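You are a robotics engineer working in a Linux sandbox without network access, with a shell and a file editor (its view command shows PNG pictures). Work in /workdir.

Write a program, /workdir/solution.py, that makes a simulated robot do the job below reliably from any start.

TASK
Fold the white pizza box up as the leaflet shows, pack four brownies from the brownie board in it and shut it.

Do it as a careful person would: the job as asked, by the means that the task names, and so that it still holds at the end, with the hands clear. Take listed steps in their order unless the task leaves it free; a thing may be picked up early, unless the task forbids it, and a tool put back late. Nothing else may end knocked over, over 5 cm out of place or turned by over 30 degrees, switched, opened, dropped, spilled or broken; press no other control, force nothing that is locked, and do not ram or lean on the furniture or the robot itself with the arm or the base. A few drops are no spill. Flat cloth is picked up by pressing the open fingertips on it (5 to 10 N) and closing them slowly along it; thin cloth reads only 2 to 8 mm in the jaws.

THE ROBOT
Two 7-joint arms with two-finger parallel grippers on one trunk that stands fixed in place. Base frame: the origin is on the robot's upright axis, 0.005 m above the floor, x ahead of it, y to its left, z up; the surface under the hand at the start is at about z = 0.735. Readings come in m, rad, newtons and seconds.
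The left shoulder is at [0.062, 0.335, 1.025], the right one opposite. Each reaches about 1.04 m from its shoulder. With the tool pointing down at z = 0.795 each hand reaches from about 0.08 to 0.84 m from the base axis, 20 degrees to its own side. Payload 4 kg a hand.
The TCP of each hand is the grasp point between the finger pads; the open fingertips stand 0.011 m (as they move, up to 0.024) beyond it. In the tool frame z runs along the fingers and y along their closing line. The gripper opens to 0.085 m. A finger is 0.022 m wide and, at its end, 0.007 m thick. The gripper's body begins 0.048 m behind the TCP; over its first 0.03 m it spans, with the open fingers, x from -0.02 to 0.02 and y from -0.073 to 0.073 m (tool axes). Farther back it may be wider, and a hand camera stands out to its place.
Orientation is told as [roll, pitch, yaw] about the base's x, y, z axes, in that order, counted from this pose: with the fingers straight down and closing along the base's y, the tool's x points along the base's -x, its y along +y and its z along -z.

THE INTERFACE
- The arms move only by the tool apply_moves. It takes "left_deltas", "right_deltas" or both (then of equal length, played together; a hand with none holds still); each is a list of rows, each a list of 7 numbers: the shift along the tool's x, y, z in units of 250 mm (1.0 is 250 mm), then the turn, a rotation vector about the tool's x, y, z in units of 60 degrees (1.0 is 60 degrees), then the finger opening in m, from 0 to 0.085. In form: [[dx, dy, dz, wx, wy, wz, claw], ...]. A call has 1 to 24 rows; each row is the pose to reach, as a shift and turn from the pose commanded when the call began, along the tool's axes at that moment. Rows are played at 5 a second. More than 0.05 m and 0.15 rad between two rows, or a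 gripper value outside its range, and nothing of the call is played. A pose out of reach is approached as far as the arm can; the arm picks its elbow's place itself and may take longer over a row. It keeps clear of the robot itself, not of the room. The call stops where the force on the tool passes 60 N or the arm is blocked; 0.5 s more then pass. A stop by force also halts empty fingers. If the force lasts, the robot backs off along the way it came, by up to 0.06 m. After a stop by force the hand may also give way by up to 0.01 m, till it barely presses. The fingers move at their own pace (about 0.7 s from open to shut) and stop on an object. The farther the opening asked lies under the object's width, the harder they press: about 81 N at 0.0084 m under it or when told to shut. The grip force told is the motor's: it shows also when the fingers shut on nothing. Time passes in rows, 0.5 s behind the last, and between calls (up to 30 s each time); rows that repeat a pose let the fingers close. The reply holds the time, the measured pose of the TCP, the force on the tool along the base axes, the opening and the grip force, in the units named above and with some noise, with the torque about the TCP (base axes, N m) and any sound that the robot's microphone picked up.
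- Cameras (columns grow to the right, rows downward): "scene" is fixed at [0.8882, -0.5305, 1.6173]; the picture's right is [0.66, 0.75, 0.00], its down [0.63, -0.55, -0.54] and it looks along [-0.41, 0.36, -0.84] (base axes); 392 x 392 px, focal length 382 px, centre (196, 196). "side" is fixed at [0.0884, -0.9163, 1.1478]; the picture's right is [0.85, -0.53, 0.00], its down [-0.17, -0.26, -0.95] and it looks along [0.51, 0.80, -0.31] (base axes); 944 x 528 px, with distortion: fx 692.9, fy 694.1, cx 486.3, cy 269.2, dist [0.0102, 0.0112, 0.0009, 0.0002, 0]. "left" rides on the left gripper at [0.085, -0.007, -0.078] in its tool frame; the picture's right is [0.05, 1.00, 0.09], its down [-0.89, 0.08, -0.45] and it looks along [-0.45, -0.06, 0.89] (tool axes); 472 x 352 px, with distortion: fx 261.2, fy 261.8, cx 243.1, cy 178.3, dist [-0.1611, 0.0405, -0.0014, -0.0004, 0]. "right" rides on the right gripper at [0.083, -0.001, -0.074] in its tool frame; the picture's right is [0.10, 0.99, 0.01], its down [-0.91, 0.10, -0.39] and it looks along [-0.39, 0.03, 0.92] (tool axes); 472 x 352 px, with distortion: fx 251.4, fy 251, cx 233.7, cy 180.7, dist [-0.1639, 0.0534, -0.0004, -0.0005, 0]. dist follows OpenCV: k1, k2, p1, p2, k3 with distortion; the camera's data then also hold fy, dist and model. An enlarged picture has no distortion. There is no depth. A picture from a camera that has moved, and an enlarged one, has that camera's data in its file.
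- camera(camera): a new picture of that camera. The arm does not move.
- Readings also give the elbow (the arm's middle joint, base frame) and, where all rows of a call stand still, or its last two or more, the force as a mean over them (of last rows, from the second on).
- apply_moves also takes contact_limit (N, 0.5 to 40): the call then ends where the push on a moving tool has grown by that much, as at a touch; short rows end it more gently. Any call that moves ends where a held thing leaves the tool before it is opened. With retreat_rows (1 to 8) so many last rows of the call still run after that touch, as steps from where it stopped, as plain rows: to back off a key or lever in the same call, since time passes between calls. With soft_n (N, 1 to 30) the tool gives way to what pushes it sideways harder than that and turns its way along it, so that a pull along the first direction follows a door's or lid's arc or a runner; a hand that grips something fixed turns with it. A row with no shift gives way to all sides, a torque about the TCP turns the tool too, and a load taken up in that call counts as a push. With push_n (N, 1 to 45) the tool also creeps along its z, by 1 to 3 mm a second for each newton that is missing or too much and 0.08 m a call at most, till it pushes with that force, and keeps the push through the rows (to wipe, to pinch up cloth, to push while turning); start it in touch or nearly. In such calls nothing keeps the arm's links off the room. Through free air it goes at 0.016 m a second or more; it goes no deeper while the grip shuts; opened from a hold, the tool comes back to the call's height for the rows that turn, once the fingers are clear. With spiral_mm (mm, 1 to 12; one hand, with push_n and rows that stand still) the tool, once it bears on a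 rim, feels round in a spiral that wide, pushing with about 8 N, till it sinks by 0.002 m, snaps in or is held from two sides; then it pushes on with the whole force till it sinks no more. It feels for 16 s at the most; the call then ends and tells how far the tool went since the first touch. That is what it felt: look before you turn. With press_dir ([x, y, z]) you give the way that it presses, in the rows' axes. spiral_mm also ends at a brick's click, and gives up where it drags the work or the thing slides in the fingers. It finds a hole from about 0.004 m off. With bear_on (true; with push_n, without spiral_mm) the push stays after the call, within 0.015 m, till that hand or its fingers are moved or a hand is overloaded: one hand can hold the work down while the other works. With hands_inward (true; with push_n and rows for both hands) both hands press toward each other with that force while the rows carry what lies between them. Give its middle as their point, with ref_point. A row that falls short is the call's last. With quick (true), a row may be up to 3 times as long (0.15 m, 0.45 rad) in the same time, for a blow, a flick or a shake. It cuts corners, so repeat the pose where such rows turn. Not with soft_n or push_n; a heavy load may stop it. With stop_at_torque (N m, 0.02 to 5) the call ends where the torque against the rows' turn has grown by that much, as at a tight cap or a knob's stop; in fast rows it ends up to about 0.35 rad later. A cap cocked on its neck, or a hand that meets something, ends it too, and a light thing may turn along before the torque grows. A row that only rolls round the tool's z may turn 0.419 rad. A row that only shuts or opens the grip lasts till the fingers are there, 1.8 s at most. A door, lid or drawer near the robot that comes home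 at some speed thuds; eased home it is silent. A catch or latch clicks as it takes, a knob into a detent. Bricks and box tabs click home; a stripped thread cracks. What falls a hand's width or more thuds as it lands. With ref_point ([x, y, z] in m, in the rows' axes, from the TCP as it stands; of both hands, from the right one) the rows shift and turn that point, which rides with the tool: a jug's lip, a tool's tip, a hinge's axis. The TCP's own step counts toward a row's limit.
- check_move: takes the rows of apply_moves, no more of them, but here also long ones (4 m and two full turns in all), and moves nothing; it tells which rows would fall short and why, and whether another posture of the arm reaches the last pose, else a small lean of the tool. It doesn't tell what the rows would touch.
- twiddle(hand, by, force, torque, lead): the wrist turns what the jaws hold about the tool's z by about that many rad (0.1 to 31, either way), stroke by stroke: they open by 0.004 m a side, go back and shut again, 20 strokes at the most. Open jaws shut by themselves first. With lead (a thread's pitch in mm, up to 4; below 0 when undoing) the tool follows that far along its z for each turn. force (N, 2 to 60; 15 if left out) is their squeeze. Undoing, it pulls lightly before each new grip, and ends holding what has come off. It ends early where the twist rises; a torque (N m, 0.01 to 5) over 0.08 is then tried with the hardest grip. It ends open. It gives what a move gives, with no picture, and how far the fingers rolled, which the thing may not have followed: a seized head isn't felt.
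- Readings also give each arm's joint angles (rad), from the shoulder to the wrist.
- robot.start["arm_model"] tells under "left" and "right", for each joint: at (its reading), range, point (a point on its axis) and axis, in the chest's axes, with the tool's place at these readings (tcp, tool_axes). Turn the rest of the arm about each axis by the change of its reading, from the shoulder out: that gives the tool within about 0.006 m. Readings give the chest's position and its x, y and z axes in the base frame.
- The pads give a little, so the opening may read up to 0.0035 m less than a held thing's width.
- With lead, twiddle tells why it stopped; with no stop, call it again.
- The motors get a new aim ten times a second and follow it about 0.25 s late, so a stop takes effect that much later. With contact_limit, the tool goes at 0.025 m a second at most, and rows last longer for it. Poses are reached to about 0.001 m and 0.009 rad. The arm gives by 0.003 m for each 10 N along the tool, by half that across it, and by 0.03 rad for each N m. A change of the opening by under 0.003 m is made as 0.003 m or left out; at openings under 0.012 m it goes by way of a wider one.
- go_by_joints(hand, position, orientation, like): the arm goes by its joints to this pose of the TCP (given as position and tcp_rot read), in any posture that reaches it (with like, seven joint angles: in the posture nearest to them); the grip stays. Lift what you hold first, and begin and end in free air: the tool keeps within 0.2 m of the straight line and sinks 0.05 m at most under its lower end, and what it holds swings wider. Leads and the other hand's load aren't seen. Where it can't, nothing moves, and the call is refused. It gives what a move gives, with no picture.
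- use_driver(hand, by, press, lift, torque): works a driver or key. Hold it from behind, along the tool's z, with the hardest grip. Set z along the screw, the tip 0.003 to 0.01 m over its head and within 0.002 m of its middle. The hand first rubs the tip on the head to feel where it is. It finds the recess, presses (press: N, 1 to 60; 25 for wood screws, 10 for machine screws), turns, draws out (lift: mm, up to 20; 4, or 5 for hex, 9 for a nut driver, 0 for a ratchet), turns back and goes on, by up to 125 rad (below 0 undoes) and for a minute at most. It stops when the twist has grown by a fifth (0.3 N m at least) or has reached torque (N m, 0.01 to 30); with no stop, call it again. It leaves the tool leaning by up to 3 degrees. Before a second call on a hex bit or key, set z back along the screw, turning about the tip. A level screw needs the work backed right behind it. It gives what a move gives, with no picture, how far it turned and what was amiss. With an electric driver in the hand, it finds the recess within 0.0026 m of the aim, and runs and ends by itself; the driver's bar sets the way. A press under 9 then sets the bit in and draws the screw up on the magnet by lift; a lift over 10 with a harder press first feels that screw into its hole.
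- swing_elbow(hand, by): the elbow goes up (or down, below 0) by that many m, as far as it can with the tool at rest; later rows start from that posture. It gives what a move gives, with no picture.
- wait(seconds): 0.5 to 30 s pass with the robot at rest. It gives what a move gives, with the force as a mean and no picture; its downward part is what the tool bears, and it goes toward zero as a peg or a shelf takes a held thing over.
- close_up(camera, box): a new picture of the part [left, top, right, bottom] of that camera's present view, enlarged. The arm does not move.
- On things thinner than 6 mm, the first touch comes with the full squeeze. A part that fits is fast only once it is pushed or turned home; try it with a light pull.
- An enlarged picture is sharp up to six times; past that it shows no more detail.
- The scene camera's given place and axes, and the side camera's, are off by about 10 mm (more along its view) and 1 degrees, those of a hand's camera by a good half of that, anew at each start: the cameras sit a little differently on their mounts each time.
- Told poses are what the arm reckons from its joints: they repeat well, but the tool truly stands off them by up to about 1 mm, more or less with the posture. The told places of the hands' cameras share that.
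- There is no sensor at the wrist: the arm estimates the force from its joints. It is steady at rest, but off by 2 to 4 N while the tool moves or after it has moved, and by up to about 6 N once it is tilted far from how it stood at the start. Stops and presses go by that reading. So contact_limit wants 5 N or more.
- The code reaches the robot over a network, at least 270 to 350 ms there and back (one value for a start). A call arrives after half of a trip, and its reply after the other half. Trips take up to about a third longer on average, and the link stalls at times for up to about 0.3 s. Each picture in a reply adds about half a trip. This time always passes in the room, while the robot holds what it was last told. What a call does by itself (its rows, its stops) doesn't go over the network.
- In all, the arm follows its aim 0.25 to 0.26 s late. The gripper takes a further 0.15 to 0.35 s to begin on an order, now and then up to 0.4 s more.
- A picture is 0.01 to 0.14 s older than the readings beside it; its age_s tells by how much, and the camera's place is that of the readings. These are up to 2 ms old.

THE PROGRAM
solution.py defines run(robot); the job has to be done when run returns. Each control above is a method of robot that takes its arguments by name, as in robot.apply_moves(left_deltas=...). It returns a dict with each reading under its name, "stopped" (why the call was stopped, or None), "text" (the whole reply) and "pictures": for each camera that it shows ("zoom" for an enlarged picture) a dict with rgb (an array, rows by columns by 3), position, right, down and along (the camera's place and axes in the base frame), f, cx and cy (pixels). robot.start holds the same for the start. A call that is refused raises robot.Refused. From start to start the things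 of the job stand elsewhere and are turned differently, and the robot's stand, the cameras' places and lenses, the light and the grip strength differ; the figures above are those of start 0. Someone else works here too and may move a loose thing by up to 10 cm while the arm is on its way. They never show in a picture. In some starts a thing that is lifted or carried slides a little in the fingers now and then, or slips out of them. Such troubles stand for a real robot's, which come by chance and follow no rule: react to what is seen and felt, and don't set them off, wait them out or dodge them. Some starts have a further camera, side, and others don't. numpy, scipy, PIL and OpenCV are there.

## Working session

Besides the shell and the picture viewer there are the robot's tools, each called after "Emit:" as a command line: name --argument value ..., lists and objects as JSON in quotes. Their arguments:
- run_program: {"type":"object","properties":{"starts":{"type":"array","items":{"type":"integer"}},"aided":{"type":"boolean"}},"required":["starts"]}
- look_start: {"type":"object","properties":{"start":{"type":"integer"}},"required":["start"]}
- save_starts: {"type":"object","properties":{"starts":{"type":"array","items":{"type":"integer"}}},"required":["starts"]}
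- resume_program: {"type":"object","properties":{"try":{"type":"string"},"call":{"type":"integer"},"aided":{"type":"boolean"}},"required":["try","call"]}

Start 0 reads:
time: 0.0
left_position: [0.4555, 0.0579, 1.0005]
left_tcp_rot: [0.0, 0.0, -0.002]
left_ft_force: [0.0, 0.0, 0.0]
left_wrist_torque: [0.0, 0.0, 0.0]
left_width: 0.0851
left_grip_force: 0.1
left_joint angles: [0.384, 0.469, -0.339, 1.424, 0.159, 1.274, 2.407]
left_elbow: [0.2368, 0.2651, 1.4011]
right_position: [0.5077, -0.5549, 0.9829]
right_tcp_rot: [0.0, 0.0, 0.0]
right_ft_force: [0.0, 0.0, 0.0]
right_wrist_torque: [0.0, 0.0, 0.0]
right_width: 0.0851
right_grip_force: 0.1
right_joint angles: [-0.096, 0.546, 0.618, 1.408, -0.318, 1.286, -2.409]
right_elbow: [0.2801, -0.358, 1.382]
chest position: [0.0001, -0.0001, 1.0249]
chest axes: [[1.0, -0.0005, 0.0], [0.0005, 1.0, 0.0], [0.0, 0.0, 1.0]]
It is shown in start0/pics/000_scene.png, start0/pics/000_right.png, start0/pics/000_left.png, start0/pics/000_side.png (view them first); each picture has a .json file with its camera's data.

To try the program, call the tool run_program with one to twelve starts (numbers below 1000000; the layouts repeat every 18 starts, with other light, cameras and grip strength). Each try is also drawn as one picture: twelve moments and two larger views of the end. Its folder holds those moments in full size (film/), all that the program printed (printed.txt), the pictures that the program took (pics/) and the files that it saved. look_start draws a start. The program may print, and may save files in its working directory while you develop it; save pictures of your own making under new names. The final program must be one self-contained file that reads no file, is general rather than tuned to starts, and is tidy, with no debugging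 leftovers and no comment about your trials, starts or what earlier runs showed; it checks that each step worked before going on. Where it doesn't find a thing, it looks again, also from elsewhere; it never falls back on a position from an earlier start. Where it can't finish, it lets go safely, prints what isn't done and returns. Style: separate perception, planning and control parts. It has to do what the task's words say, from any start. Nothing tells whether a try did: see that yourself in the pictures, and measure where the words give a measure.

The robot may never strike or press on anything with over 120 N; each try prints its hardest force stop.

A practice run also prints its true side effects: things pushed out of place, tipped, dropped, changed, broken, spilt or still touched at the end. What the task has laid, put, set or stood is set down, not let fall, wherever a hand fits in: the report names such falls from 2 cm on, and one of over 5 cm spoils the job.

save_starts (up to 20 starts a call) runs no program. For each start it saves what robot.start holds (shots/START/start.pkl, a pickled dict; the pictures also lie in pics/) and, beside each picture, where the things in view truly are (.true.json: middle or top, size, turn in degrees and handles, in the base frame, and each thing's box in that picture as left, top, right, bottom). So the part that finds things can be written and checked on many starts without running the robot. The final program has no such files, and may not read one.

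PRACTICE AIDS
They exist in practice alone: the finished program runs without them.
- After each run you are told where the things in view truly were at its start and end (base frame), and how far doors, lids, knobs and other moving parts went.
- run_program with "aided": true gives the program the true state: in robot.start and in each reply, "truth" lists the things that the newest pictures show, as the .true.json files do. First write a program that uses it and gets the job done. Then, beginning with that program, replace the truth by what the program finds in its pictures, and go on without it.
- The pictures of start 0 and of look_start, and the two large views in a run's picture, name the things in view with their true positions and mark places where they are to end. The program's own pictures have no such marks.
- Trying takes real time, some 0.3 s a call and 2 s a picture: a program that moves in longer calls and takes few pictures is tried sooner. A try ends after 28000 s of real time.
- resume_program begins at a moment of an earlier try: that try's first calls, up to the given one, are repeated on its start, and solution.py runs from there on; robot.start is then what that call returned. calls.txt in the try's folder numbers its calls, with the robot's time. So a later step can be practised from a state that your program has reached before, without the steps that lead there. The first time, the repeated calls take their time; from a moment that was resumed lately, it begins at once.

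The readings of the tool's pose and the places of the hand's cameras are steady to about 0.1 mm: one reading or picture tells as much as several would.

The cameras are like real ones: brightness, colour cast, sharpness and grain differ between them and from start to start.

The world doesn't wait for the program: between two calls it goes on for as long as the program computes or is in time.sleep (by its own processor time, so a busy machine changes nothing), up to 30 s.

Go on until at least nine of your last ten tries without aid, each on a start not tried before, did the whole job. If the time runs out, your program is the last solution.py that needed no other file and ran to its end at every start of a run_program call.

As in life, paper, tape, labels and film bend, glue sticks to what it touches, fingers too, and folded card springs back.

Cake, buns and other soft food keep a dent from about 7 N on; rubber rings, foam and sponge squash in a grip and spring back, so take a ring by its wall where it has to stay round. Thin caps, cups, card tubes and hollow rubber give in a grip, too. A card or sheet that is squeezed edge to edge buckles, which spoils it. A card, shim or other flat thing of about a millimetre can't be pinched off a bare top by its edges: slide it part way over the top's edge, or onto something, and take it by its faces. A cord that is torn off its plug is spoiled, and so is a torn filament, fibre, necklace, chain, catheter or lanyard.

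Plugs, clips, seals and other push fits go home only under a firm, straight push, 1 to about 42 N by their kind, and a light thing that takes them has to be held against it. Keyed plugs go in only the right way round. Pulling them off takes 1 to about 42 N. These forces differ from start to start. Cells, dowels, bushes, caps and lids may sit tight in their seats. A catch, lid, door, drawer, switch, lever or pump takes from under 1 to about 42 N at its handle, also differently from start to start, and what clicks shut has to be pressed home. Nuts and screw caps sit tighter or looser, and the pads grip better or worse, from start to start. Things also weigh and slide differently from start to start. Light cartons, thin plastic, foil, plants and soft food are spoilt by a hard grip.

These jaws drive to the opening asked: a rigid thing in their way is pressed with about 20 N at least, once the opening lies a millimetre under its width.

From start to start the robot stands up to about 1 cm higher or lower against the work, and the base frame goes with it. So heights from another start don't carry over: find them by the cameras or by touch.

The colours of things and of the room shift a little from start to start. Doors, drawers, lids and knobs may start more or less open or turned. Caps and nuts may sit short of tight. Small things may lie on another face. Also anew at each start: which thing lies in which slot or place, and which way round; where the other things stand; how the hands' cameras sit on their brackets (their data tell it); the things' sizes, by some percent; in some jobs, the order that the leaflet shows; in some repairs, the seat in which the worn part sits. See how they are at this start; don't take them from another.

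```bash
cd /workdir; ls -laR . | head -50; cat start0/pics/*.json; nproc; free -g
```

```text
.:
total 16
drwxr-xr-x  4 agent agent 4096 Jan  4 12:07 .
drwxr-xr-x 22 root  root  4096 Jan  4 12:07 ..
drwxr-xr-x  2 agent agent 4096 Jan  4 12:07 pics
drwxr-xr-x  3 agent agent 4096 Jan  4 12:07 start0

./pics:
total 8
drwxr-xr-x 2 agent agent 4096 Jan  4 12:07 .
drwxr-xr-x 4 agent agent 4096 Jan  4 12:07 ..

./start0:
total 12
drwxr-xr-x 3 agent agent 4096 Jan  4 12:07 .
drwxr-xr-x 4 agent agent 4096 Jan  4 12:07 ..
drwxr-xr-x 2 agent agent 4096 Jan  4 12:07 pics

./start0/pics:
total 1360
drwxr-xr-x 2 agent agent   4096 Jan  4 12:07 .
drwxr-xr-x 3 agent agent   4096 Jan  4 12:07 ..
-rw-r--r-- 1 agent agent    279 Jan  1  1970 000_left.json
-rw-r--r-- 1 agent agent 237074 Jan  1  1970 000_left.png
-rw-r--r-- 1 agent agent    278 Jan  1  1970 000_right.json
-rw-r--r-- 1 agent agent 213743 Jan  1  1970 000_right.png
-rw-r--r-- 1 agent agent    197 Jan  1  1970 000_scene.json
-rw-r--r-- 1 agent agent 249111 Jan  1  1970 000_scene.png
-rw-r--r-- 1 agent agent    276 Jan  1  1970 000_side.json
-rw-r--r-- 1 agent agent 661491 Jan  1  1970 000_side.png
{"position": [0.3706, 0.0512, 1.0786], "right": [-0.0433, 0.9951, -0.0896], "down": [0.8912, 0.0791, 0.4467], "along": [0.4516, -0.0604, -0.8902], "f": 261.2, "cx": 243.1, "cy": 178.3, "fy": 261.8, "dist": [-0.1611, 0.0405, -0.0014, -0.0004, 0], "model": "radial", "age_s": 0.13}{"position": [0.4245, -0.5552, 1.0559], "right": [-0.1039, 0.9945, -0.0161], "down": [0.9148, 0.1019, 0.391], "along": [0.3904, 0.026, -0.9203], "f": 251.4, "cx": 233.7, "cy": 180.7, "fy": 251.0, "dist": [-0.1639, 0.0534, -0.0004, -0.0005, 0], "model": "radial", "age_s": 0.109}{"position": [0.8882, -0.5305, 1.6173], "right": [0.6571, 0.7538, 0.0], "down": [0.6339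, -0.5526, -0.5411], "along": [-0.4078, 0.3555, -0.841], "f": 382.2, "cx": 196.0, "cy": 196.0, "age_s": 0.119}{"position": [0.0884, -0.9163, 1.1478], "right": [0.8461, -0.5331, 0.0], "down": [-0.1656, -0.2628, -0.9505], "along": [0.5067, 0.8042, -0.3106], "f": 692.9, "cx": 486.3, "cy": 269.2, "fy": 694.1, "dist": [0.0102, 0.0112, 0.0009, 0.0002, 0], "model": "radial", "age_s": 0.122}2
               total        used        free      shared  buff/cache   available
Mem:               3           0           3           0           0           3
Swap:              0           0           0
```

View /workdir/start0/pics/000_scene.png

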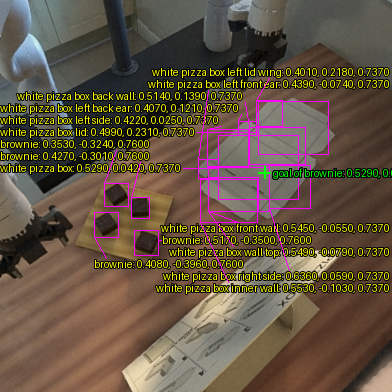

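View /workdir/start0/pics/000_right.png

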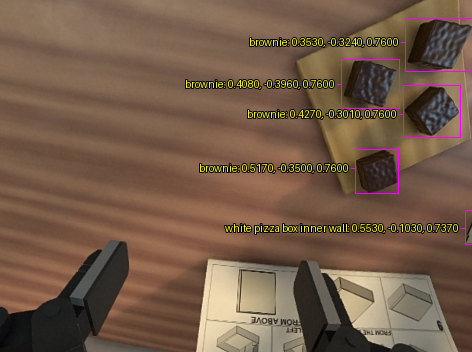

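View /workdir/start0/pics/000_left.png

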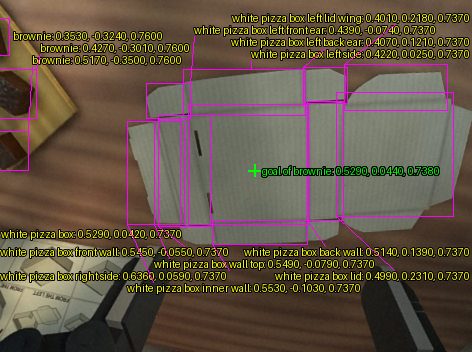

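View /workdir/start0/pics/000_side.png

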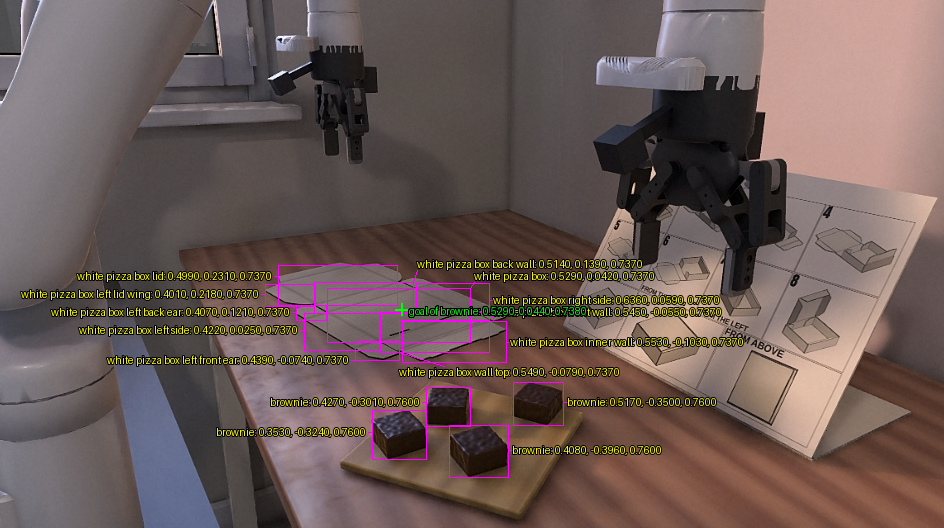

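Emit:
save_starts --starts '[0,1,2,3,4,5,6,7,8,9,10,11,12,13,14,15,16,17]'

```text
shots/0: start.pkl, pics/000_scene.true.json, pics/000_right.true.json, pics/000_left.true.json, pics/000_side.true.json
shots/1: start.pkl, pics/000_scene.true.json, pics/000_right.true.json, pics/000_left.true.json, pics/000_side.true.json
shots/2: start.pkl, pics/000_scene.true.json, pics/000_right.true.json, pics/000_left.true.json, pics/000_side.true.json
shots/3: start.pkl, pics/000_scene.true.json, pics/000_right.true.json, pics/000_left.true.json, pics/000_side.true.json
shots/4: start.pkl, pics/000_scene.true.json, pics/000_right.true.json, pics/000_left.true.json, pics/000_side.true.json
shots/5: start.pkl, pics/000_scene.true.json, pics/000_right.true.json, pics/000_left.true.json, pics/000_side.true.json
shots/6: start.pkl, pics/000_scene.true.json, pics/000_right.true.json, pics/000_left.true.json, pics/000_side.true.json
shots/7: start.pkl, pics/000_scene.true.json, pics/000_right.true.json, pics/000_left.true.json, pics/000_side.true.json
shots/8: start.pkl, pics/000_scene.true.json, pics/000_right.true.json, pics/000_left.true.json, pics/000_side.true.json
shots/9: start.pkl, pics/000_scene.true.json, pics/000_right.true.json, pics/000_left.true.json, pics/000_side.true.json
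shots/10: start.pkl, pics/000_scene.true.json, pics/000_right.true.json, pics/000_left.true.json, pics/000_side.true.json
shots/11: start.pkl, pics/000_scene.true.json, pics/000_right.true.json, pics/000_left.true.json, pics/000_side.true.json
shots/12: start.pkl, pics/000_scene.true.json, pics/000_right.true.json, pics/000_left.true.json, pics/000_side.true.json
shots/13: start.pkl, pics/000_scene.true.json, pics/000_right.true.json, pics/000_left.true.json, pics/000_side.true.json
shots/14: start.pkl, pics/000_scene.true.json, pics/000_right.true.json, pics/000_left.true.json, pics/000_side.true.json
shots/15: start.pkl, pics/000_scene.true.json, pics/000_right.true.json, pics/000_left.true.json, pics/000_side.true.json
shots/16: start.pkl, pics/000_scene.true.json, pics/000_right.true.json, pics/000_left.true.json, pics/000_side.true.json
shots/17: start.pkl, pics/000_scene.true.json, pics/000_right.true.json, pics/000_left.true.json, pics/000_side.true.json
```

```bash
cd /workdir; ls shots/0/pics; python3 -c "
import json,pickle
for n in ['scene','left']:
  d=json.load(open('shots/0/pics/000_%s.true.json'%n))
  print(type(d))
  for t in (d if isinstance(d,list) else d.items()): print(t)
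s=pickle.load(open('shots/0/start.pkl','rb'))
for k,v in s.items():
  if k!='pictures': print(k,v)
print({k:list(v.keys()) for k,v in s['pictures'].items()})
"; python3 -V; pip list 2>/dev/null
```

```text
000_left.json
000_left.png
000_left.true.json
000_right.json
000_right.png
000_right.true.json
000_scene.json
000_scene.png
000_scene.true.json
000_side.json
000_side.png
000_side.true.json
<class 'dict'>
('time_s', 0.0)
('things', [{'name': 'white pizza box', 'centre': [0.529, 0.042, 0.737], 'size': [0.173, 0.153, 0.003], 'yaw': 9.0, 'tilt': 0, 'foot_top_z': [0.735, 0.738], 'box': [218, 135, 298, 199]}, {'name': 'brownie', 'centre': [0.517, -0.35, 0.76], 'size': [0.046, 0.046, 0.026], 'yaw': 29.0, 'tilt': 0, 'foot_top_z': [0.747, 0.773], 'box': [134, 230, 158, 255]}, {'name': 'white pizza box inside', 'top': [0.529, 0.044, 0.738], 'size': [0.146, 0.116], 'yaw': 9.0}, {'name': 'brownie', 'centre': [0.427, -0.301, 0.76], 'size': [0.046, 0.046, 0.026], 'yaw': -126.0, 'tilt': 0, 'foot_top_z': [0.747, 0.773], 'box': [131, 197, 149, 218]}, {'name': 'brownie', 'centre': [0.353, -0.324, 0.76], 'size': [0.046, 0.046, 0.026], 'yaw': -2.0, 'tilt': 0, 'foot_top_z': [0.747, 0.773], 'box': [104, 183, 128, 206]}, {'name': 'brownie', 'centre': [0.408, -0.396, 0.76], 'size': [0.046, 0.046, 0.026], 'yaw': 85.0, 'tilt': 0, 'foot_top_z': [0.747, 0.773], 'box': [94, 212, 118, 237]}, {'name': 'white pizza box left side', 'centre': [0.422, 0.025, 0.737], 'moves': 'turns', 'axis': [-0.16, 0.99, 0.0], 'pivot': [0.444, 0.028, 0.737], 'now': 0.0, 'shut_open': [90.0, 0.0], 'box': [207, 129, 248, 166]}, {'name': 'white pizza box left back ear', 'centre': [0.407, 0.121, 0.737], 'handles': [[0.413, 0.141, 0.737]], 'moves': 'turns', 'axis': [0.99, 0.16, 0.0], 'pivot': [0.41, 0.097, 0.737], 'now': 0.0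, 'shut_open': [90.0, 0.0], 'box': [238, 121, 256, 135]}, {'name': 'white pizza box back wall', 'centre': [0.514, 0.139, 0.737], 'moves': 'turns', 'axis': [0.99, 0.16, 0.0], 'pivot': [0.517, 0.118, 0.737], 'now': -0.0, 'shut_open': [90.0, 0.0], 'box': [249, 127, 305, 164]}, {'name': 'white pizza box left front ear', 'centre': [0.439, -0.074, 0.737], 'handles': [[0.451, -0.093, 0.737]], 'moves': 'turns', 'axis': [-0.99, -0.16, 0.0], 'pivot': [0.433, -0.047, 0.737], 'now': -0.0, 'shut_open': [90.0, 0.0], 'box': [198, 159, 218, 178]}, {'name': 'white pizza box front wall', 'centre': [0.545, -0.055, 0.737], 'moves': 'turns', 'axis': [-0.99, -0.16, 0.0], 'pivot': [0.541, -0.033, 0.737], 'now': -0.0, 'shut_open': [90.0, 0.0], 'box': [208, 167, 269, 211]}, {'name': 'white pizza box wall top', 'centre': [0.549, -0.079, 0.737], 'moves': 'turns', 'axis': [-0.99, -0.16, 0.0], 'pivot': [0.548, -0.076, 0.737], 'now': -0.0, 'shut_open': [90.0, 0.0], 'box': [208, 177, 258, 211]}, {'name': 'white pizza box left lid wing', 'centre': [0.401, 0.218, 0.737], 'handles': [[0.389, 0.226, 0.737]], 'moves': 'turns', 'axis': [-0.16, 0.99, 0.0], 'pivot': [0.418, 0.218, 0.737], 'now': 0.0, 'shut_open': [90.0, 0.0], 'box': [256, 100, 282, 126]}, {'name': 'white pizza box lid', 'centre': [0.499, 0.231, 0.737], 'moves': 'turns', 'axis': [0.99, 0.16, 0.0], 'pivot': [0.51, 0.16, 0.737], 'now': 0.0, 'shut_open': [90.0, 0.0], 'box': [258, 101, 328, 154]}, {'name': 'white pizza box right side', 'centre': [0.636, 0.059, 0.737], 'moves': 'turns', 'axis': [0.16, -0.99, 0.0], 'pivot': [0.615, 0.056, 0.737], 'now': 0.0, 'shut_open': [90.0, 0.0], 'box': [269, 165, 310, 208]}, {'name': 'white pizza box inner wall', 'centre': [0.553, -0.103, 0.737], 'handles': [[0.555, -0.116, 0.737]], 'moves': 'turns', 'axis': [-0.99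, -0.16, 0.0], 'pivot': [0.549, -0.083, 0.737], 'now': 0.0, 'shut_open': [90.0, 0.0], 'box': [200, 179, 257, 222]}])
<class 'dict'>
('time_s', 0.0)
('things', [{'name': 'white pizza box', 'centre': [0.529, 0.042, 0.737], 'size': [0.173, 0.153, 0.003], 'yaw': 9.0, 'tilt': 0, 'foot_top_z': [0.735, 0.738], 'box': [188, 104, 308, 224]}, {'name': 'brownie', 'centre': [0.517, -0.35, 0.76], 'size': [0.046, 0.046, 0.026], 'yaw': 29.0, 'tilt': 0, 'foot_top_z': [0.747, 0.773], 'box': [-8, 131, 28, 170]}, {'name': 'white pizza box inside', 'top': [0.529, 0.044, 0.738], 'size': [0.146, 0.116], 'yaw': 9.0}, {'name': 'brownie', 'centre': [0.427, -0.301, 0.76], 'size': [0.046, 0.046, 0.026], 'yaw': -126.0, 'tilt': 0, 'foot_top_z': [0.747, 0.773], 'box': [-8, 69, 36, 118]}, {'name': 'brownie', 'centre': [0.353, -0.324, 0.76], 'size': [0.046, 0.046, 0.026], 'yaw': -2.0, 'tilt': 0, 'foot_top_z': [0.747, 0.773], 'box': [-5, 18, 9, 55]}, {'name': 'brownie', 'centre': [0.408, -0.396, 0.76], 'size': [0.046, 0.046, 0.026], 'yaw': 85.0, 'tilt': 0, 'foot_top_z': [0.747, 0.773]}, {'name': 'white pizza box left side', 'centre': [0.422, 0.025, 0.737], 'moves': 'turns', 'axis': [-0.16, 0.99, 0.0], 'pivot': [0.444, 0.028, 0.737], 'now': 0.0, 'shut_open': [90.0, 0.0], 'box': [183, 69, 305, 115]}, {'name': 'white pizza box left back ear', 'centre': [0.407, 0.121, 0.737], 'handles': [[0.413, 0.141, 0.737]], 'moves': 'turns', 'axis': [0.99, 0.16, 0.0], 'pivot': [0.41, 0.097, 0.737], 'now': 0.0, 'shut_open': [90.0, 0.0], 'box': [303, 67, 347, 103]}, {'name': 'white pizza box back wall', 'centre': [0.514, 0.139, 0.737], 'moves': 'turns', 'axis': [0.99, 0.16, 0.0], 'pivot': [0.517, 0.118, 0.737], 'now': -0.0, 'shut_open': [90.0, 0.0], 'box': [307, 101, 343, 220]}, {'name': 'white pizza box left front ear',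 'centre': [0.439, -0.074, 0.737], 'handles': [[0.451, -0.093, 0.737]], 'moves': 'turns', 'axis': [-0.99, -0.16, 0.0], 'pivot': [0.433, -0.047, 0.737], 'now': -0.0, 'shut_open': [90.0, 0.0], 'box': [146, 83, 190, 118]}, {'name': 'white pizza box front wall', 'centre': [0.545, -0.055, 0.737], 'moves': 'turns', 'axis': [-0.99, -0.16, 0.0], 'pivot': [0.541, -0.033, 0.737], 'now': -0.0, 'shut_open': [90.0, 0.0], 'box': [158, 115, 210, 226]}, {'name': 'white pizza box wall top', 'centre': [0.549, -0.079, 0.737], 'moves': 'turns', 'axis': [-0.99, -0.16, 0.0], 'pivot': [0.548, -0.076, 0.737], 'now': -0.0, 'shut_open': [90.0, 0.0], 'box': [154, 121, 184, 224]}, {'name': 'white pizza box left lid wing', 'centre': [0.401, 0.218, 0.737], 'handles': [[0.389, 0.226, 0.737]], 'moves': 'turns', 'axis': [-0.16, 0.99, 0.0], 'pivot': [0.418, 0.218, 0.737], 'now': 0.0, 'shut_open': [90.0, 0.0], 'box': [344, 64, 447, 110]}, {'name': 'white pizza box lid', 'centre': [0.499, 0.231, 0.737], 'moves': 'turns', 'axis': [0.99, 0.16, 0.0], 'pivot': [0.51, 0.16, 0.737], 'now': 0.0, 'shut_open': [90.0, 0.0], 'box': [336, 92, 453, 216]}, {'name': 'white pizza box right side', 'centre': [0.636, 0.059, 0.737], 'moves': 'turns', 'axis': [0.16, -0.99, 0.0], 'pivot': [0.615, 0.056, 0.737], 'now': 0.0, 'shut_open': [90.0, 0.0], 'box': [212, 220, 307, 244]}, {'name': 'white pizza box inner wall', 'centre': [0.553, -0.103, 0.737], 'handles': [[0.555, -0.116, 0.737]], 'moves': 'turns', 'axis': [-0.99, -0.16, 0.0], 'pivot': [0.549, -0.083, 0.737], 'now': 0.0, 'shut_open': [90.0, 0.0], 'box': [127, 121, 180, 224]}])
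stopped None
text time: 0.0
left_position: [0.4555, 0.0579, 1.0005]
left_tcp_rot: [0.0, 0.0, -0.002]
left_ft_force: [0.0, 0.0, 0.0]
left_wrist_torque: [0.0, 0.0, 0.0]
left_width: 0.0851
left_grip_force: 0.1
left_joint angles: [0.384, 0.469, -0.339, 1.424, 0.159, 1.274, 2.407]
left_elbow: [0.2368, 0.2651, 1.4011]
right_position: [0.5077, -0.5549, 0.9829]
right_tcp_rot: [0.0, 0.0, 0.0]
right_ft_force: [0.0, 0.0, 0.0]
right_wrist_torque: [0.0, 0.0, 0.0]
right_width: 0.0851
right_grip_force: 0.1
right_joint angles: [-0.096, 0.546, 0.618, 1.408, -0.318, 1.286, -2.409]
right_elbow: [0.2801, -0.358, 1.382]
chest position: [0.0001, -0.0001, 1.0249]
chest axes: [[1.0, -0.0005, 0.0], [0.0005, 1.0, 0.0], [0.0, 0.0, 1.0]]
time 0.0
left_position [0.4555, 0.0579, 1.0005]
left_tcp_rot [0.0, 0.0, -0.002]
left_ft_force [0.0, 0.0, 0.0]
left_wrist_torque [0.0, 0.0, 0.0]
left_width 0.0851
left_grip_force 0.1
left_joint angles [0.384, 0.469, -0.339, 1.424, 0.159, 1.274, 2.407]
left_elbow [0.2368, 0.2651, 1.4011]
right_position [0.5077, -0.5549, 0.9829]
right_tcp_rot [0.0, 0.0, 0.0]
right_ft_force [0.0, 0.0, 0.0]
right_wrist_torque [0.0, 0.0, 0.0]
right_width 0.0851
right_grip_force 0.1
right_joint angles [-0.096, 0.546, 0.618, 1.408, -0.318, 1.286, -2.409]
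right_elbow [0.2801, -0.358, 1.382]
chest position [0.0001, -0.0001, 1.0249]
chest axes [[1.0, -0.0005, 0.0], [0.0005, 1.0, 0.0], [0.0, 0.0, 1.0]]
arm_model {'left': {'at': [0.38415, 0.46967, -0.33824, 1.42489, 0.15795, 1.27479, 2.40768], 'range': [[-3.05433, 3.05433], [-2.19911, 2.19911], [-3.05433, 3.05433], [0.03491, 2.53073], [-3.05433, 3.05433], [-2.04204, 2.04204], [-3.05433, 3.05433]], 'point': [[0.06, 0.33, -0.1284], [0.062, 0.335, 0.0], [0.1527, 0.3052, 0.1876], [0.237, 0.2646, 0.3762], [0.3809, 0.1262, 0.3161], [0.4559, 0.0582, 0.2851], [0.4557, 0.0582, 0.1176]], 'axis': [[0.0, 0.0, -1.0], [0.3748, 0.9271, 0.0], [0.4196, -0.1696, 0.8917], [0.6279, 0.7637, -0.1502], [0.7096, -0.6409, -0.2928], [0.6704, 0.742, 0.0002], [-0.0006, 0.0009, -1.0]], 'slides': [False, False, False, False, False, False, False], 'tcp': [0.4556, 0.0583, -0.0244], 'tool_axes': [[-1.0, 0.0008, 0.0006], [0.0008, 1.0, 0.0009], [-0.0006, 0.0009, -1.0]]}, 'right': {'at': [-0.09599, 0.54646, 0.61732, 1.40883, -0.31765, 1.28683, -2.4089], 'range': [[-3.05433, 3.05433], [-2.19911, 2.19911], [-3.05433, 3.05433], [0.03491, 2.53073], [-3.05433, 3.05433], [-2.04204, 2.04204], [-3.05433, 3.05433]], 'point': [[0.06, -0.33, -0.1284], [0.0595, -0.3354, 0.0], [0.1677, -0.3522, 0.1797], [0.2801, -0.3578, 0.3576], [0.4324, -0.4868, 0.2972], [0.5081, -0.5547, 0.2675], [0.5081, -0.5547, 0.1001]], 'axis': [[0.0, 0.0, 1.0], [0.0958, 0.9954, 0.0], [-0.5172, 0.0498, -0.8544], [0.5704, 0.7643, -0.3008], [-0.7132, 0.6425, 0.2803], [0.6691, 0.7431, -0.001], [0.0008, 0.0006, 1.0]], 'slides': [False, False, False, False, False, False, False], 'tcp': [0.508, -0.5548, -0.042], 'tool_axes': [[-1.0, 0.0004, 0.0008], [0.0004, 1.0, -0.0006], [-0.0008, -0.0006, -1.0]]}}
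{'scene': ['position', 'right', 'down', 'along', 'f', 'cx', 'cy', 'age_s', 'rgb'], 'right': ['position', 'right', 'down', 'along', 'f', 'cx', 'cy', 'fy', 'dist', 'model', 'age_s', 'rgb'], 'left': ['position', 'right', 'down', 'along', 'f', 'cx', 'cy', 'fy', 'dist', 'model', 'age_s', 'rgb'], 'side': ['position', 'right', 'down', 'along', 'f', 'cx', 'cy', 'fy', 'dist', 'model', 'age_s', 'rgb']}
Python 3.13.15
```

```bash
cd /workdir; cat > /tmp/a.py <<'E'
import json,pickle,numpy as np
from PIL import Image
ims=[];L=[]
for s in range(18):
  T={}
  for n in ['scene','left','right','side']:
    try: d=json.load(open(f'shots/{s}/pics/000_{n}.true.json'))
    except: continue
    for t in d['things']:
      T[t['name']+(str(t['centre']) if t['name']=='brownie' else '')]=t
  st=pickle.load(open(f'shots/{s}/start.pkl','rb'))
  b=T['white pizza box']
  print(s,b['centre'],b['size'],b['yaw'],st['left_position'],st['right_position'], T['white pizza box inside']['size'])
  print('   ',[(t['centre'],t['size'][0],t['size'][2],t['yaw']) for k,t in T.items() if k.startswith('brownie')])
  print('   ',[k.replace('white pizza box','') for k in T if not k.startswith('brownie')])
  ims.append(st['pictures']['scene']['rgb']);L.append(st['pictures']['left']['rgb'])
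Image.fromarray(np.vstack([np.hstack(ims[i*5:i*5+5]+[ims[0]*0]*(5-len(ims[i*5:i*5+5]))) for i in range(4)])).save('pics/scenes.png')
Image.fromarray(np.vstack([np.hstack(L[i*4:i*4+4]) for i in range(4)])).save('pics/lefts.png')
E
python3 /tmp/a.py; python3 -c "
import numpy,scipy,cv2;print(numpy.__version__,scipy.__version__,cv2.__version__)
import matplotlib"; python3 -c "import mujoco"
```

```text
0 [0.529, 0.042, 0.737] [0.173, 0.153, 0.003] 9.0 [0.4555, 0.0579, 1.0005] [0.5077, -0.5549, 0.9829] [0.146, 0.116]
    [([0.517, -0.35, 0.76], 0.046, 0.026, 29.0), ([0.427, -0.301, 0.76], 0.046, 0.026, -126.0), ([0.353, -0.324, 0.76], 0.046, 0.026, -2.0), ([0.408, -0.396, 0.76], 0.046, 0.026, 85.0)]
    ['', ' inside', ' left side', ' left back ear', ' back wall', ' left front ear', ' front wall', ' wall top', ' left lid wing', ' lid', ' right side', ' inner wall']
1 [0.596, 0.148, 0.742] [0.173, 0.153, 0.003] -106.0 [0.5127, 0.1805, 1.0452] [0.4812, -0.254, 1.0212] [0.146, 0.116]
    [([0.547, -0.199, 0.765], 0.045, 0.024, -112.0), ([0.508, -0.282, 0.765], 0.045, 0.024, -115.0), ([0.492, -0.153, 0.765], 0.045, 0.024, 117.0), ([0.406, -0.209, 0.765], 0.045, 0.024, 57.0), ([0.494, -0.2, 0.746], 0.192, 0.012, -39.0)]
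    ['', ' inside', ' front wall', ' wall top', ' inner wall', ' left front ear', ' right front ear', ' left side', ' right side', ' back wall', ' left back ear']
2 [0.477, 0.198, 0.736] [0.173, 0.153, 0.003] -92.0 [0.5185, 0.1625, 1.0109] [0.5129, -0.1805, 1.0006] [0.146, 0.116]
    [([0.445, -0.04, 0.761], 0.048, 0.026, -142.0), ([0.418, -0.147, 0.761], 0.048, 0.026, 60.0), ([0.503, -0.207, 0.761], 0.048, 0.026, -26.0), ([0.539, -0.077, 0.761], 0.048, 0.026, -102.0), ([0.472, -0.126, 0.741], 0.205, 0.013, 67.0)]
    ['', ' inside', ' back wall', ' right side', ' right back ear', 'box leaflet', ' front wall', ' left side', ' left back ear', ' lid', ' right front ear']
3 [0.438, 0.161, 0.736] [0.173, 0.153, 0.003] -123.0 [0.5255, 0.1382, 1.0151] [0.5494, -0.3677, 1.0024] [0.146, 0.116]
    [([0.463, -0.33, 0.759], 0.049, 0.024, -173.0), ([0.361, -0.271, 0.759], 0.049, 0.024, 143.0), ([0.448, -0.215, 0.759], 0.049, 0.024, 20.0), ([0.513, -0.262, 0.759], 0.049, 0.024, 167.0), ([0.46, -0.28, 0.741], 0.214, 0.012, 135.0)]
    ['', ' inside', ' back wall', ' left back ear', ' lid', ' left side', ' left lid wing', ' right back ear', 'box leaflet', ' right side', ' right lid wing']
4 [0.48, 0.111, 0.742] [0.173, 0.153, 0.003] -115.0 [0.5325, 0.1062, 0.9747] [0.5007, -0.3329, 1.0569] [0.146, 0.116]
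    [([0.436, -0.258, 0.766], 0.045, 0.026, 90.0), ([0.517, -0.233, 0.766], 0.045, 0.026, 20.0), ([0.548, -0.327, 0.766], 0.045, 0.026, 18.0), ([0.45, -0.334, 0.766], 0.045, 0.026, 149.0)]
    ['', ' inside', ' back wall', ' left back ear', ' left side', ' right back ear', ' right side', ' lid', ' front wall', ' left lid wing', ' wall top', ' left front ear']
5 [0.391, 0.291, 0.751] [0.173, 0.153, 0.003] -24.0 [0.4944, 0.2258, 1.048] [0.4439, -0.1187, 1.061] [0.146, 0.116]
    [([0.407, -0.175, 0.775], 0.048, 0.028, -176.0), ([0.46, -0.02, 0.775], 0.048, 0.028, -162.0), ([0.385, -0.031, 0.775], 0.048, 0.028, -108.0), ([0.5, -0.12, 0.775], 0.048, 0.028, -112.0), ([0.446, -0.091, 0.755], 0.213, 0.012, 107.0)]
    ['', ' inside', ' right side', ' right front ear', ' right back ear', ' front wall', ' wall top', ' back wall', ' inner wall', ' right lid wing', ' left side']
6 [0.448, 0.12, 0.751] [0.173, 0.153, 0.003] -92.0 [0.523, 0.1493, 0.9923] [0.4929, -0.2303, 1.012] [0.146, 0.116]
    [([0.544, -0.19, 0.774], 0.048, 0.027, 114.0), ([0.49, -0.095, 0.774], 0.048, 0.027, -130.0), ([0.573, -0.098, 0.774], 0.048, 0.027, 163.0), ([0.454, -0.197, 0.774], 0.048, 0.027, -45.0), ([0.516, -0.144, 0.755], 0.195, 0.011, 165.0)]
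    ['', ' inside', ' back wall', ' left back ear', ' left side', ' lid', ' left lid wing', ' right back ear', ' right side', ' front wall', ' right lid wing']
7 [0.49, 0.038, 0.746] [0.173, 0.153, 0.003] -55.0 [0.3735, 0.0461, 1.0457] [0.4109, -0.4539, 1.0886] [0.146, 0.116]
    [([0.427, -0.333, 0.769], 0.046, 0.024, -6.0), ([0.356, -0.279, 0.769], 0.046, 0.024, 161.0), ([0.483, -0.262, 0.769], 0.046, 0.024, -172.0), ([0.437, -0.191, 0.769], 0.046, 0.024, -93.0), ([0.44, -0.275, 0.751], 0.203, 0.012, 143.0)]
    ['', ' inside', ' left front ear', ' front wall', ' wall top', ' inner wall', ' left side', ' right front ear', ' left back ear', ' back wall', ' right side']
8 [0.531, 0.191, 0.741] [0.173, 0.153, 0.003] -100.0 [0.428, 0.169, 1.0779] [0.4888, -0.2373, 1.0581] [0.146, 0.116]
    [([0.425, -0.118, 0.764], 0.047, 0.025, -172.0), ([0.493, -0.177, 0.764], 0.047, 0.025, -79.0), ([0.35, -0.161, 0.764], 0.047, 0.025, -179.0), ([0.416, -0.237, 0.764], 0.047, 0.025, -153.0), ([0.435, -0.183, 0.745], 0.215, 0.012, -53.0)]
    ['', ' inside', ' front wall', ' wall top', ' inner wall', ' right front ear', ' right side', ' left front ear', ' left side', 'box leaflet', ' back wall']
9 [0.597, 0.124, 0.751] [0.173, 0.153, 0.003] -3.0 [0.5198, 0.1577, 0.9901] [0.4625, -0.285, 1.056] [0.146, 0.116]
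    [([0.549, -0.224, 0.775], 0.046, 0.026, 73.0), ([0.648, -0.216, 0.775], 0.046, 0.026, -81.0), ([0.511, -0.166, 0.775], 0.046, 0.026, -146.0), ([0.588, -0.127, 0.775], 0.046, 0.026, 32.0)]
    ['', ' inside', ' left side', ' left back ear', ' back wall', ' left front ear', ' front wall', ' left lid wing', ' wall top', ' lid', ' right side', ' inner wall']
10 [0.558, 0.07, 0.732] [0.173, 0.153, 0.003] -117.0 [0.3759, 0.0158, 1.0426] [0.5142, -0.3592, 1.0031] [0.146, 0.116]
    [([0.51, -0.238, 0.757], 0.05, 0.027, -116.0), ([0.589, -0.336, 0.757], 0.05, 0.027, 118.0), ([0.426, -0.309, 0.757], 0.05, 0.027, 129.0), ([0.483, -0.401, 0.757], 0.05, 0.027, 131.0), ([0.508, -0.313, 0.737], 0.212, 0.013, 34.0)]
    ['', ' inside', ' right front ear', ' inner wall', ' wall top', ' front wall', ' right side', ' right back ear', ' left front ear', ' right lid wing', ' back wall']
11 [0.527, 0.032, 0.742] [0.173, 0.153, 0.003] 26.0 [0.5331, 0.1045, 0.9805] [0.54, -0.4, 1.0002] [0.146, 0.116]
    [([0.477, -0.361, 0.766], 0.048, 0.028, -20.0), ([0.578, -0.209, 0.766], 0.048, 0.028, -111.0), ([0.563, -0.355, 0.766], 0.048, 0.028, -153.0), ([0.473, -0.244, 0.766], 0.048, 0.028, 117.0), ([0.518, -0.29, 0.746], 0.211, 0.012, -174.0)]
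    ['', ' inside', ' back wall', ' right back ear', ' right side', ' lid', ' right lid wing', ' left back ear', ' left side', ' front wall', ' right front ear']
12 [0.452, 0.146, 0.75] [0.173, 0.153, 0.003] -70.0 [0.5248, 0.1417, 1.0139] [0.5144, -0.2911, 1.0437] [0.146, 0.116]
    [([0.513, -0.244, 0.773], 0.048, 0.025, -44.0), ([0.548, -0.108, 0.773], 0.048, 0.025, -62.0), ([0.475, -0.09, 0.773], 0.048, 0.025, 179.0), ([0.422, -0.172, 0.773], 0.048, 0.025, -33.0), ([0.499, -0.161, 0.755], 0.213, 0.012, 73.0)]
    ['', ' inside', ' back wall', ' right back ear', ' right side', ' lid', ' left back ear', ' right lid wing', ' left side', ' front wall', ' left lid wing']
13 [0.486, 0.247, 0.748] [0.173, 0.153, 0.003] 47.0 [0.4997, 0.2145, 1.0255] [0.5025, -0.2075, 1.0352] [0.146, 0.116]
    [([0.544, -0.138, 0.772], 0.048, 0.026, -22.0), ([0.463, -0.122, 0.772], 0.048, 0.026, 82.0), ([0.471, -0.252, 0.772], 0.048, 0.026, -83.0), ([0.578, -0.21, 0.772], 0.048, 0.026, -54.0), ([0.516, -0.183, 0.753], 0.186, 0.012, 3.0)]
    ['', ' inside', ' front wall', ' wall top', ' left side', ' left front ear', ' inner wall', ' right side', ' back wall', ' right front ear', ' left back ear']
14 [0.524, 0.273, 0.749] [0.173, 0.153, 0.003] -51.0 [0.4661, 0.281, 1.0401] [0.5058, -0.1997, 1.036] [0.146, 0.116]
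    [([0.468, -0.218, 0.772], 0.05, 0.027, -157.0), ([0.396, -0.164, 0.772], 0.05, 0.027, -39.0), ([0.526, -0.166, 0.772], 0.05, 0.027, 129.0), ([0.459, -0.117, 0.772], 0.05, 0.027, -142.0), ([0.474, -0.17, 0.753], 0.192, 0.012, 139.0)]
    ['', ' inside', ' front wall', ' left side', ' left front ear', ' wall top', ' inner wall', ' back wall', 'box leaflet', ' left back ear', ' right side']
15 [0.482, 0.128, 0.741] [0.173, 0.153, 0.003] 10.0 [0.5191, 0.1617, 1.0303] [0.5088, -0.3661, 0.9858] [0.146, 0.116]
    [([0.586, -0.201, 0.765], 0.048, 0.027, 129.0), ([0.455, -0.223, 0.765], 0.048, 0.027, -31.0), ([0.483, -0.138, 0.765], 0.048, 0.027, -109.0), ([0.545, -0.27, 0.765], 0.048, 0.027, -23.0), ([0.515, -0.214, 0.745], 0.201, 0.012, -113.0)]
    ['', ' inside', ' right side', ' back wall', ' right back ear', ' front wall', ' right front ear', ' left side', ' wall top', ' left back ear', ' lid']
16 [0.431, 0.138, 0.748] [0.173, 0.153, 0.003] -51.0 [0.4412, 0.1307, 1.0843] [0.4939, -0.3082, 1.0514] [0.146, 0.116]
    [([0.508, -0.102, 0.771], 0.045, 0.027, 119.0), ([0.397, -0.096, 0.771], 0.045, 0.027, 73.0), ([0.375, -0.206, 0.771], 0.045, 0.027, -39.0), ([0.501, -0.191, 0.771], 0.045, 0.027, 40.0), ([0.441, -0.168, 0.752], 0.206, 0.011, -89.0)]
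    ['', ' inside', 'box leaflet', ' back wall', ' right side', ' front wall', ' left side', ' wall top', ' right back ear', ' right front ear', ' inner wall']
17 [0.454, 0.155, 0.74] [0.173, 0.153, 0.003] -111.0 [0.4292, 0.1648, 1.0803] [0.4816, -0.2525, 0.9996] [0.146, 0.116]
    [([0.522, -0.261, 0.765], 0.048, 0.028, -175.0), ([0.463, -0.186, 0.765], 0.048, 0.028, -7.0), ([0.489, -0.113, 0.765], 0.048, 0.028, 64.0), ([0.583, -0.196, 0.765], 0.048, 0.028, 113.0), ([0.517, -0.193, 0.745], 0.214, 0.013, 57.0)]
    ['', ' inside', ' front wall', ' wall top', ' left side', ' right side', ' inner wall', ' back wall', ' left front ear', ' right front ear', ' right back ear']
2.3.5 1.16.1 4.12.0Traceback (most recent call last):
  File "<string>", line 3, in <module>
    import matplotlib
ModuleNotFoundError: No module named 'matplotlib'
```

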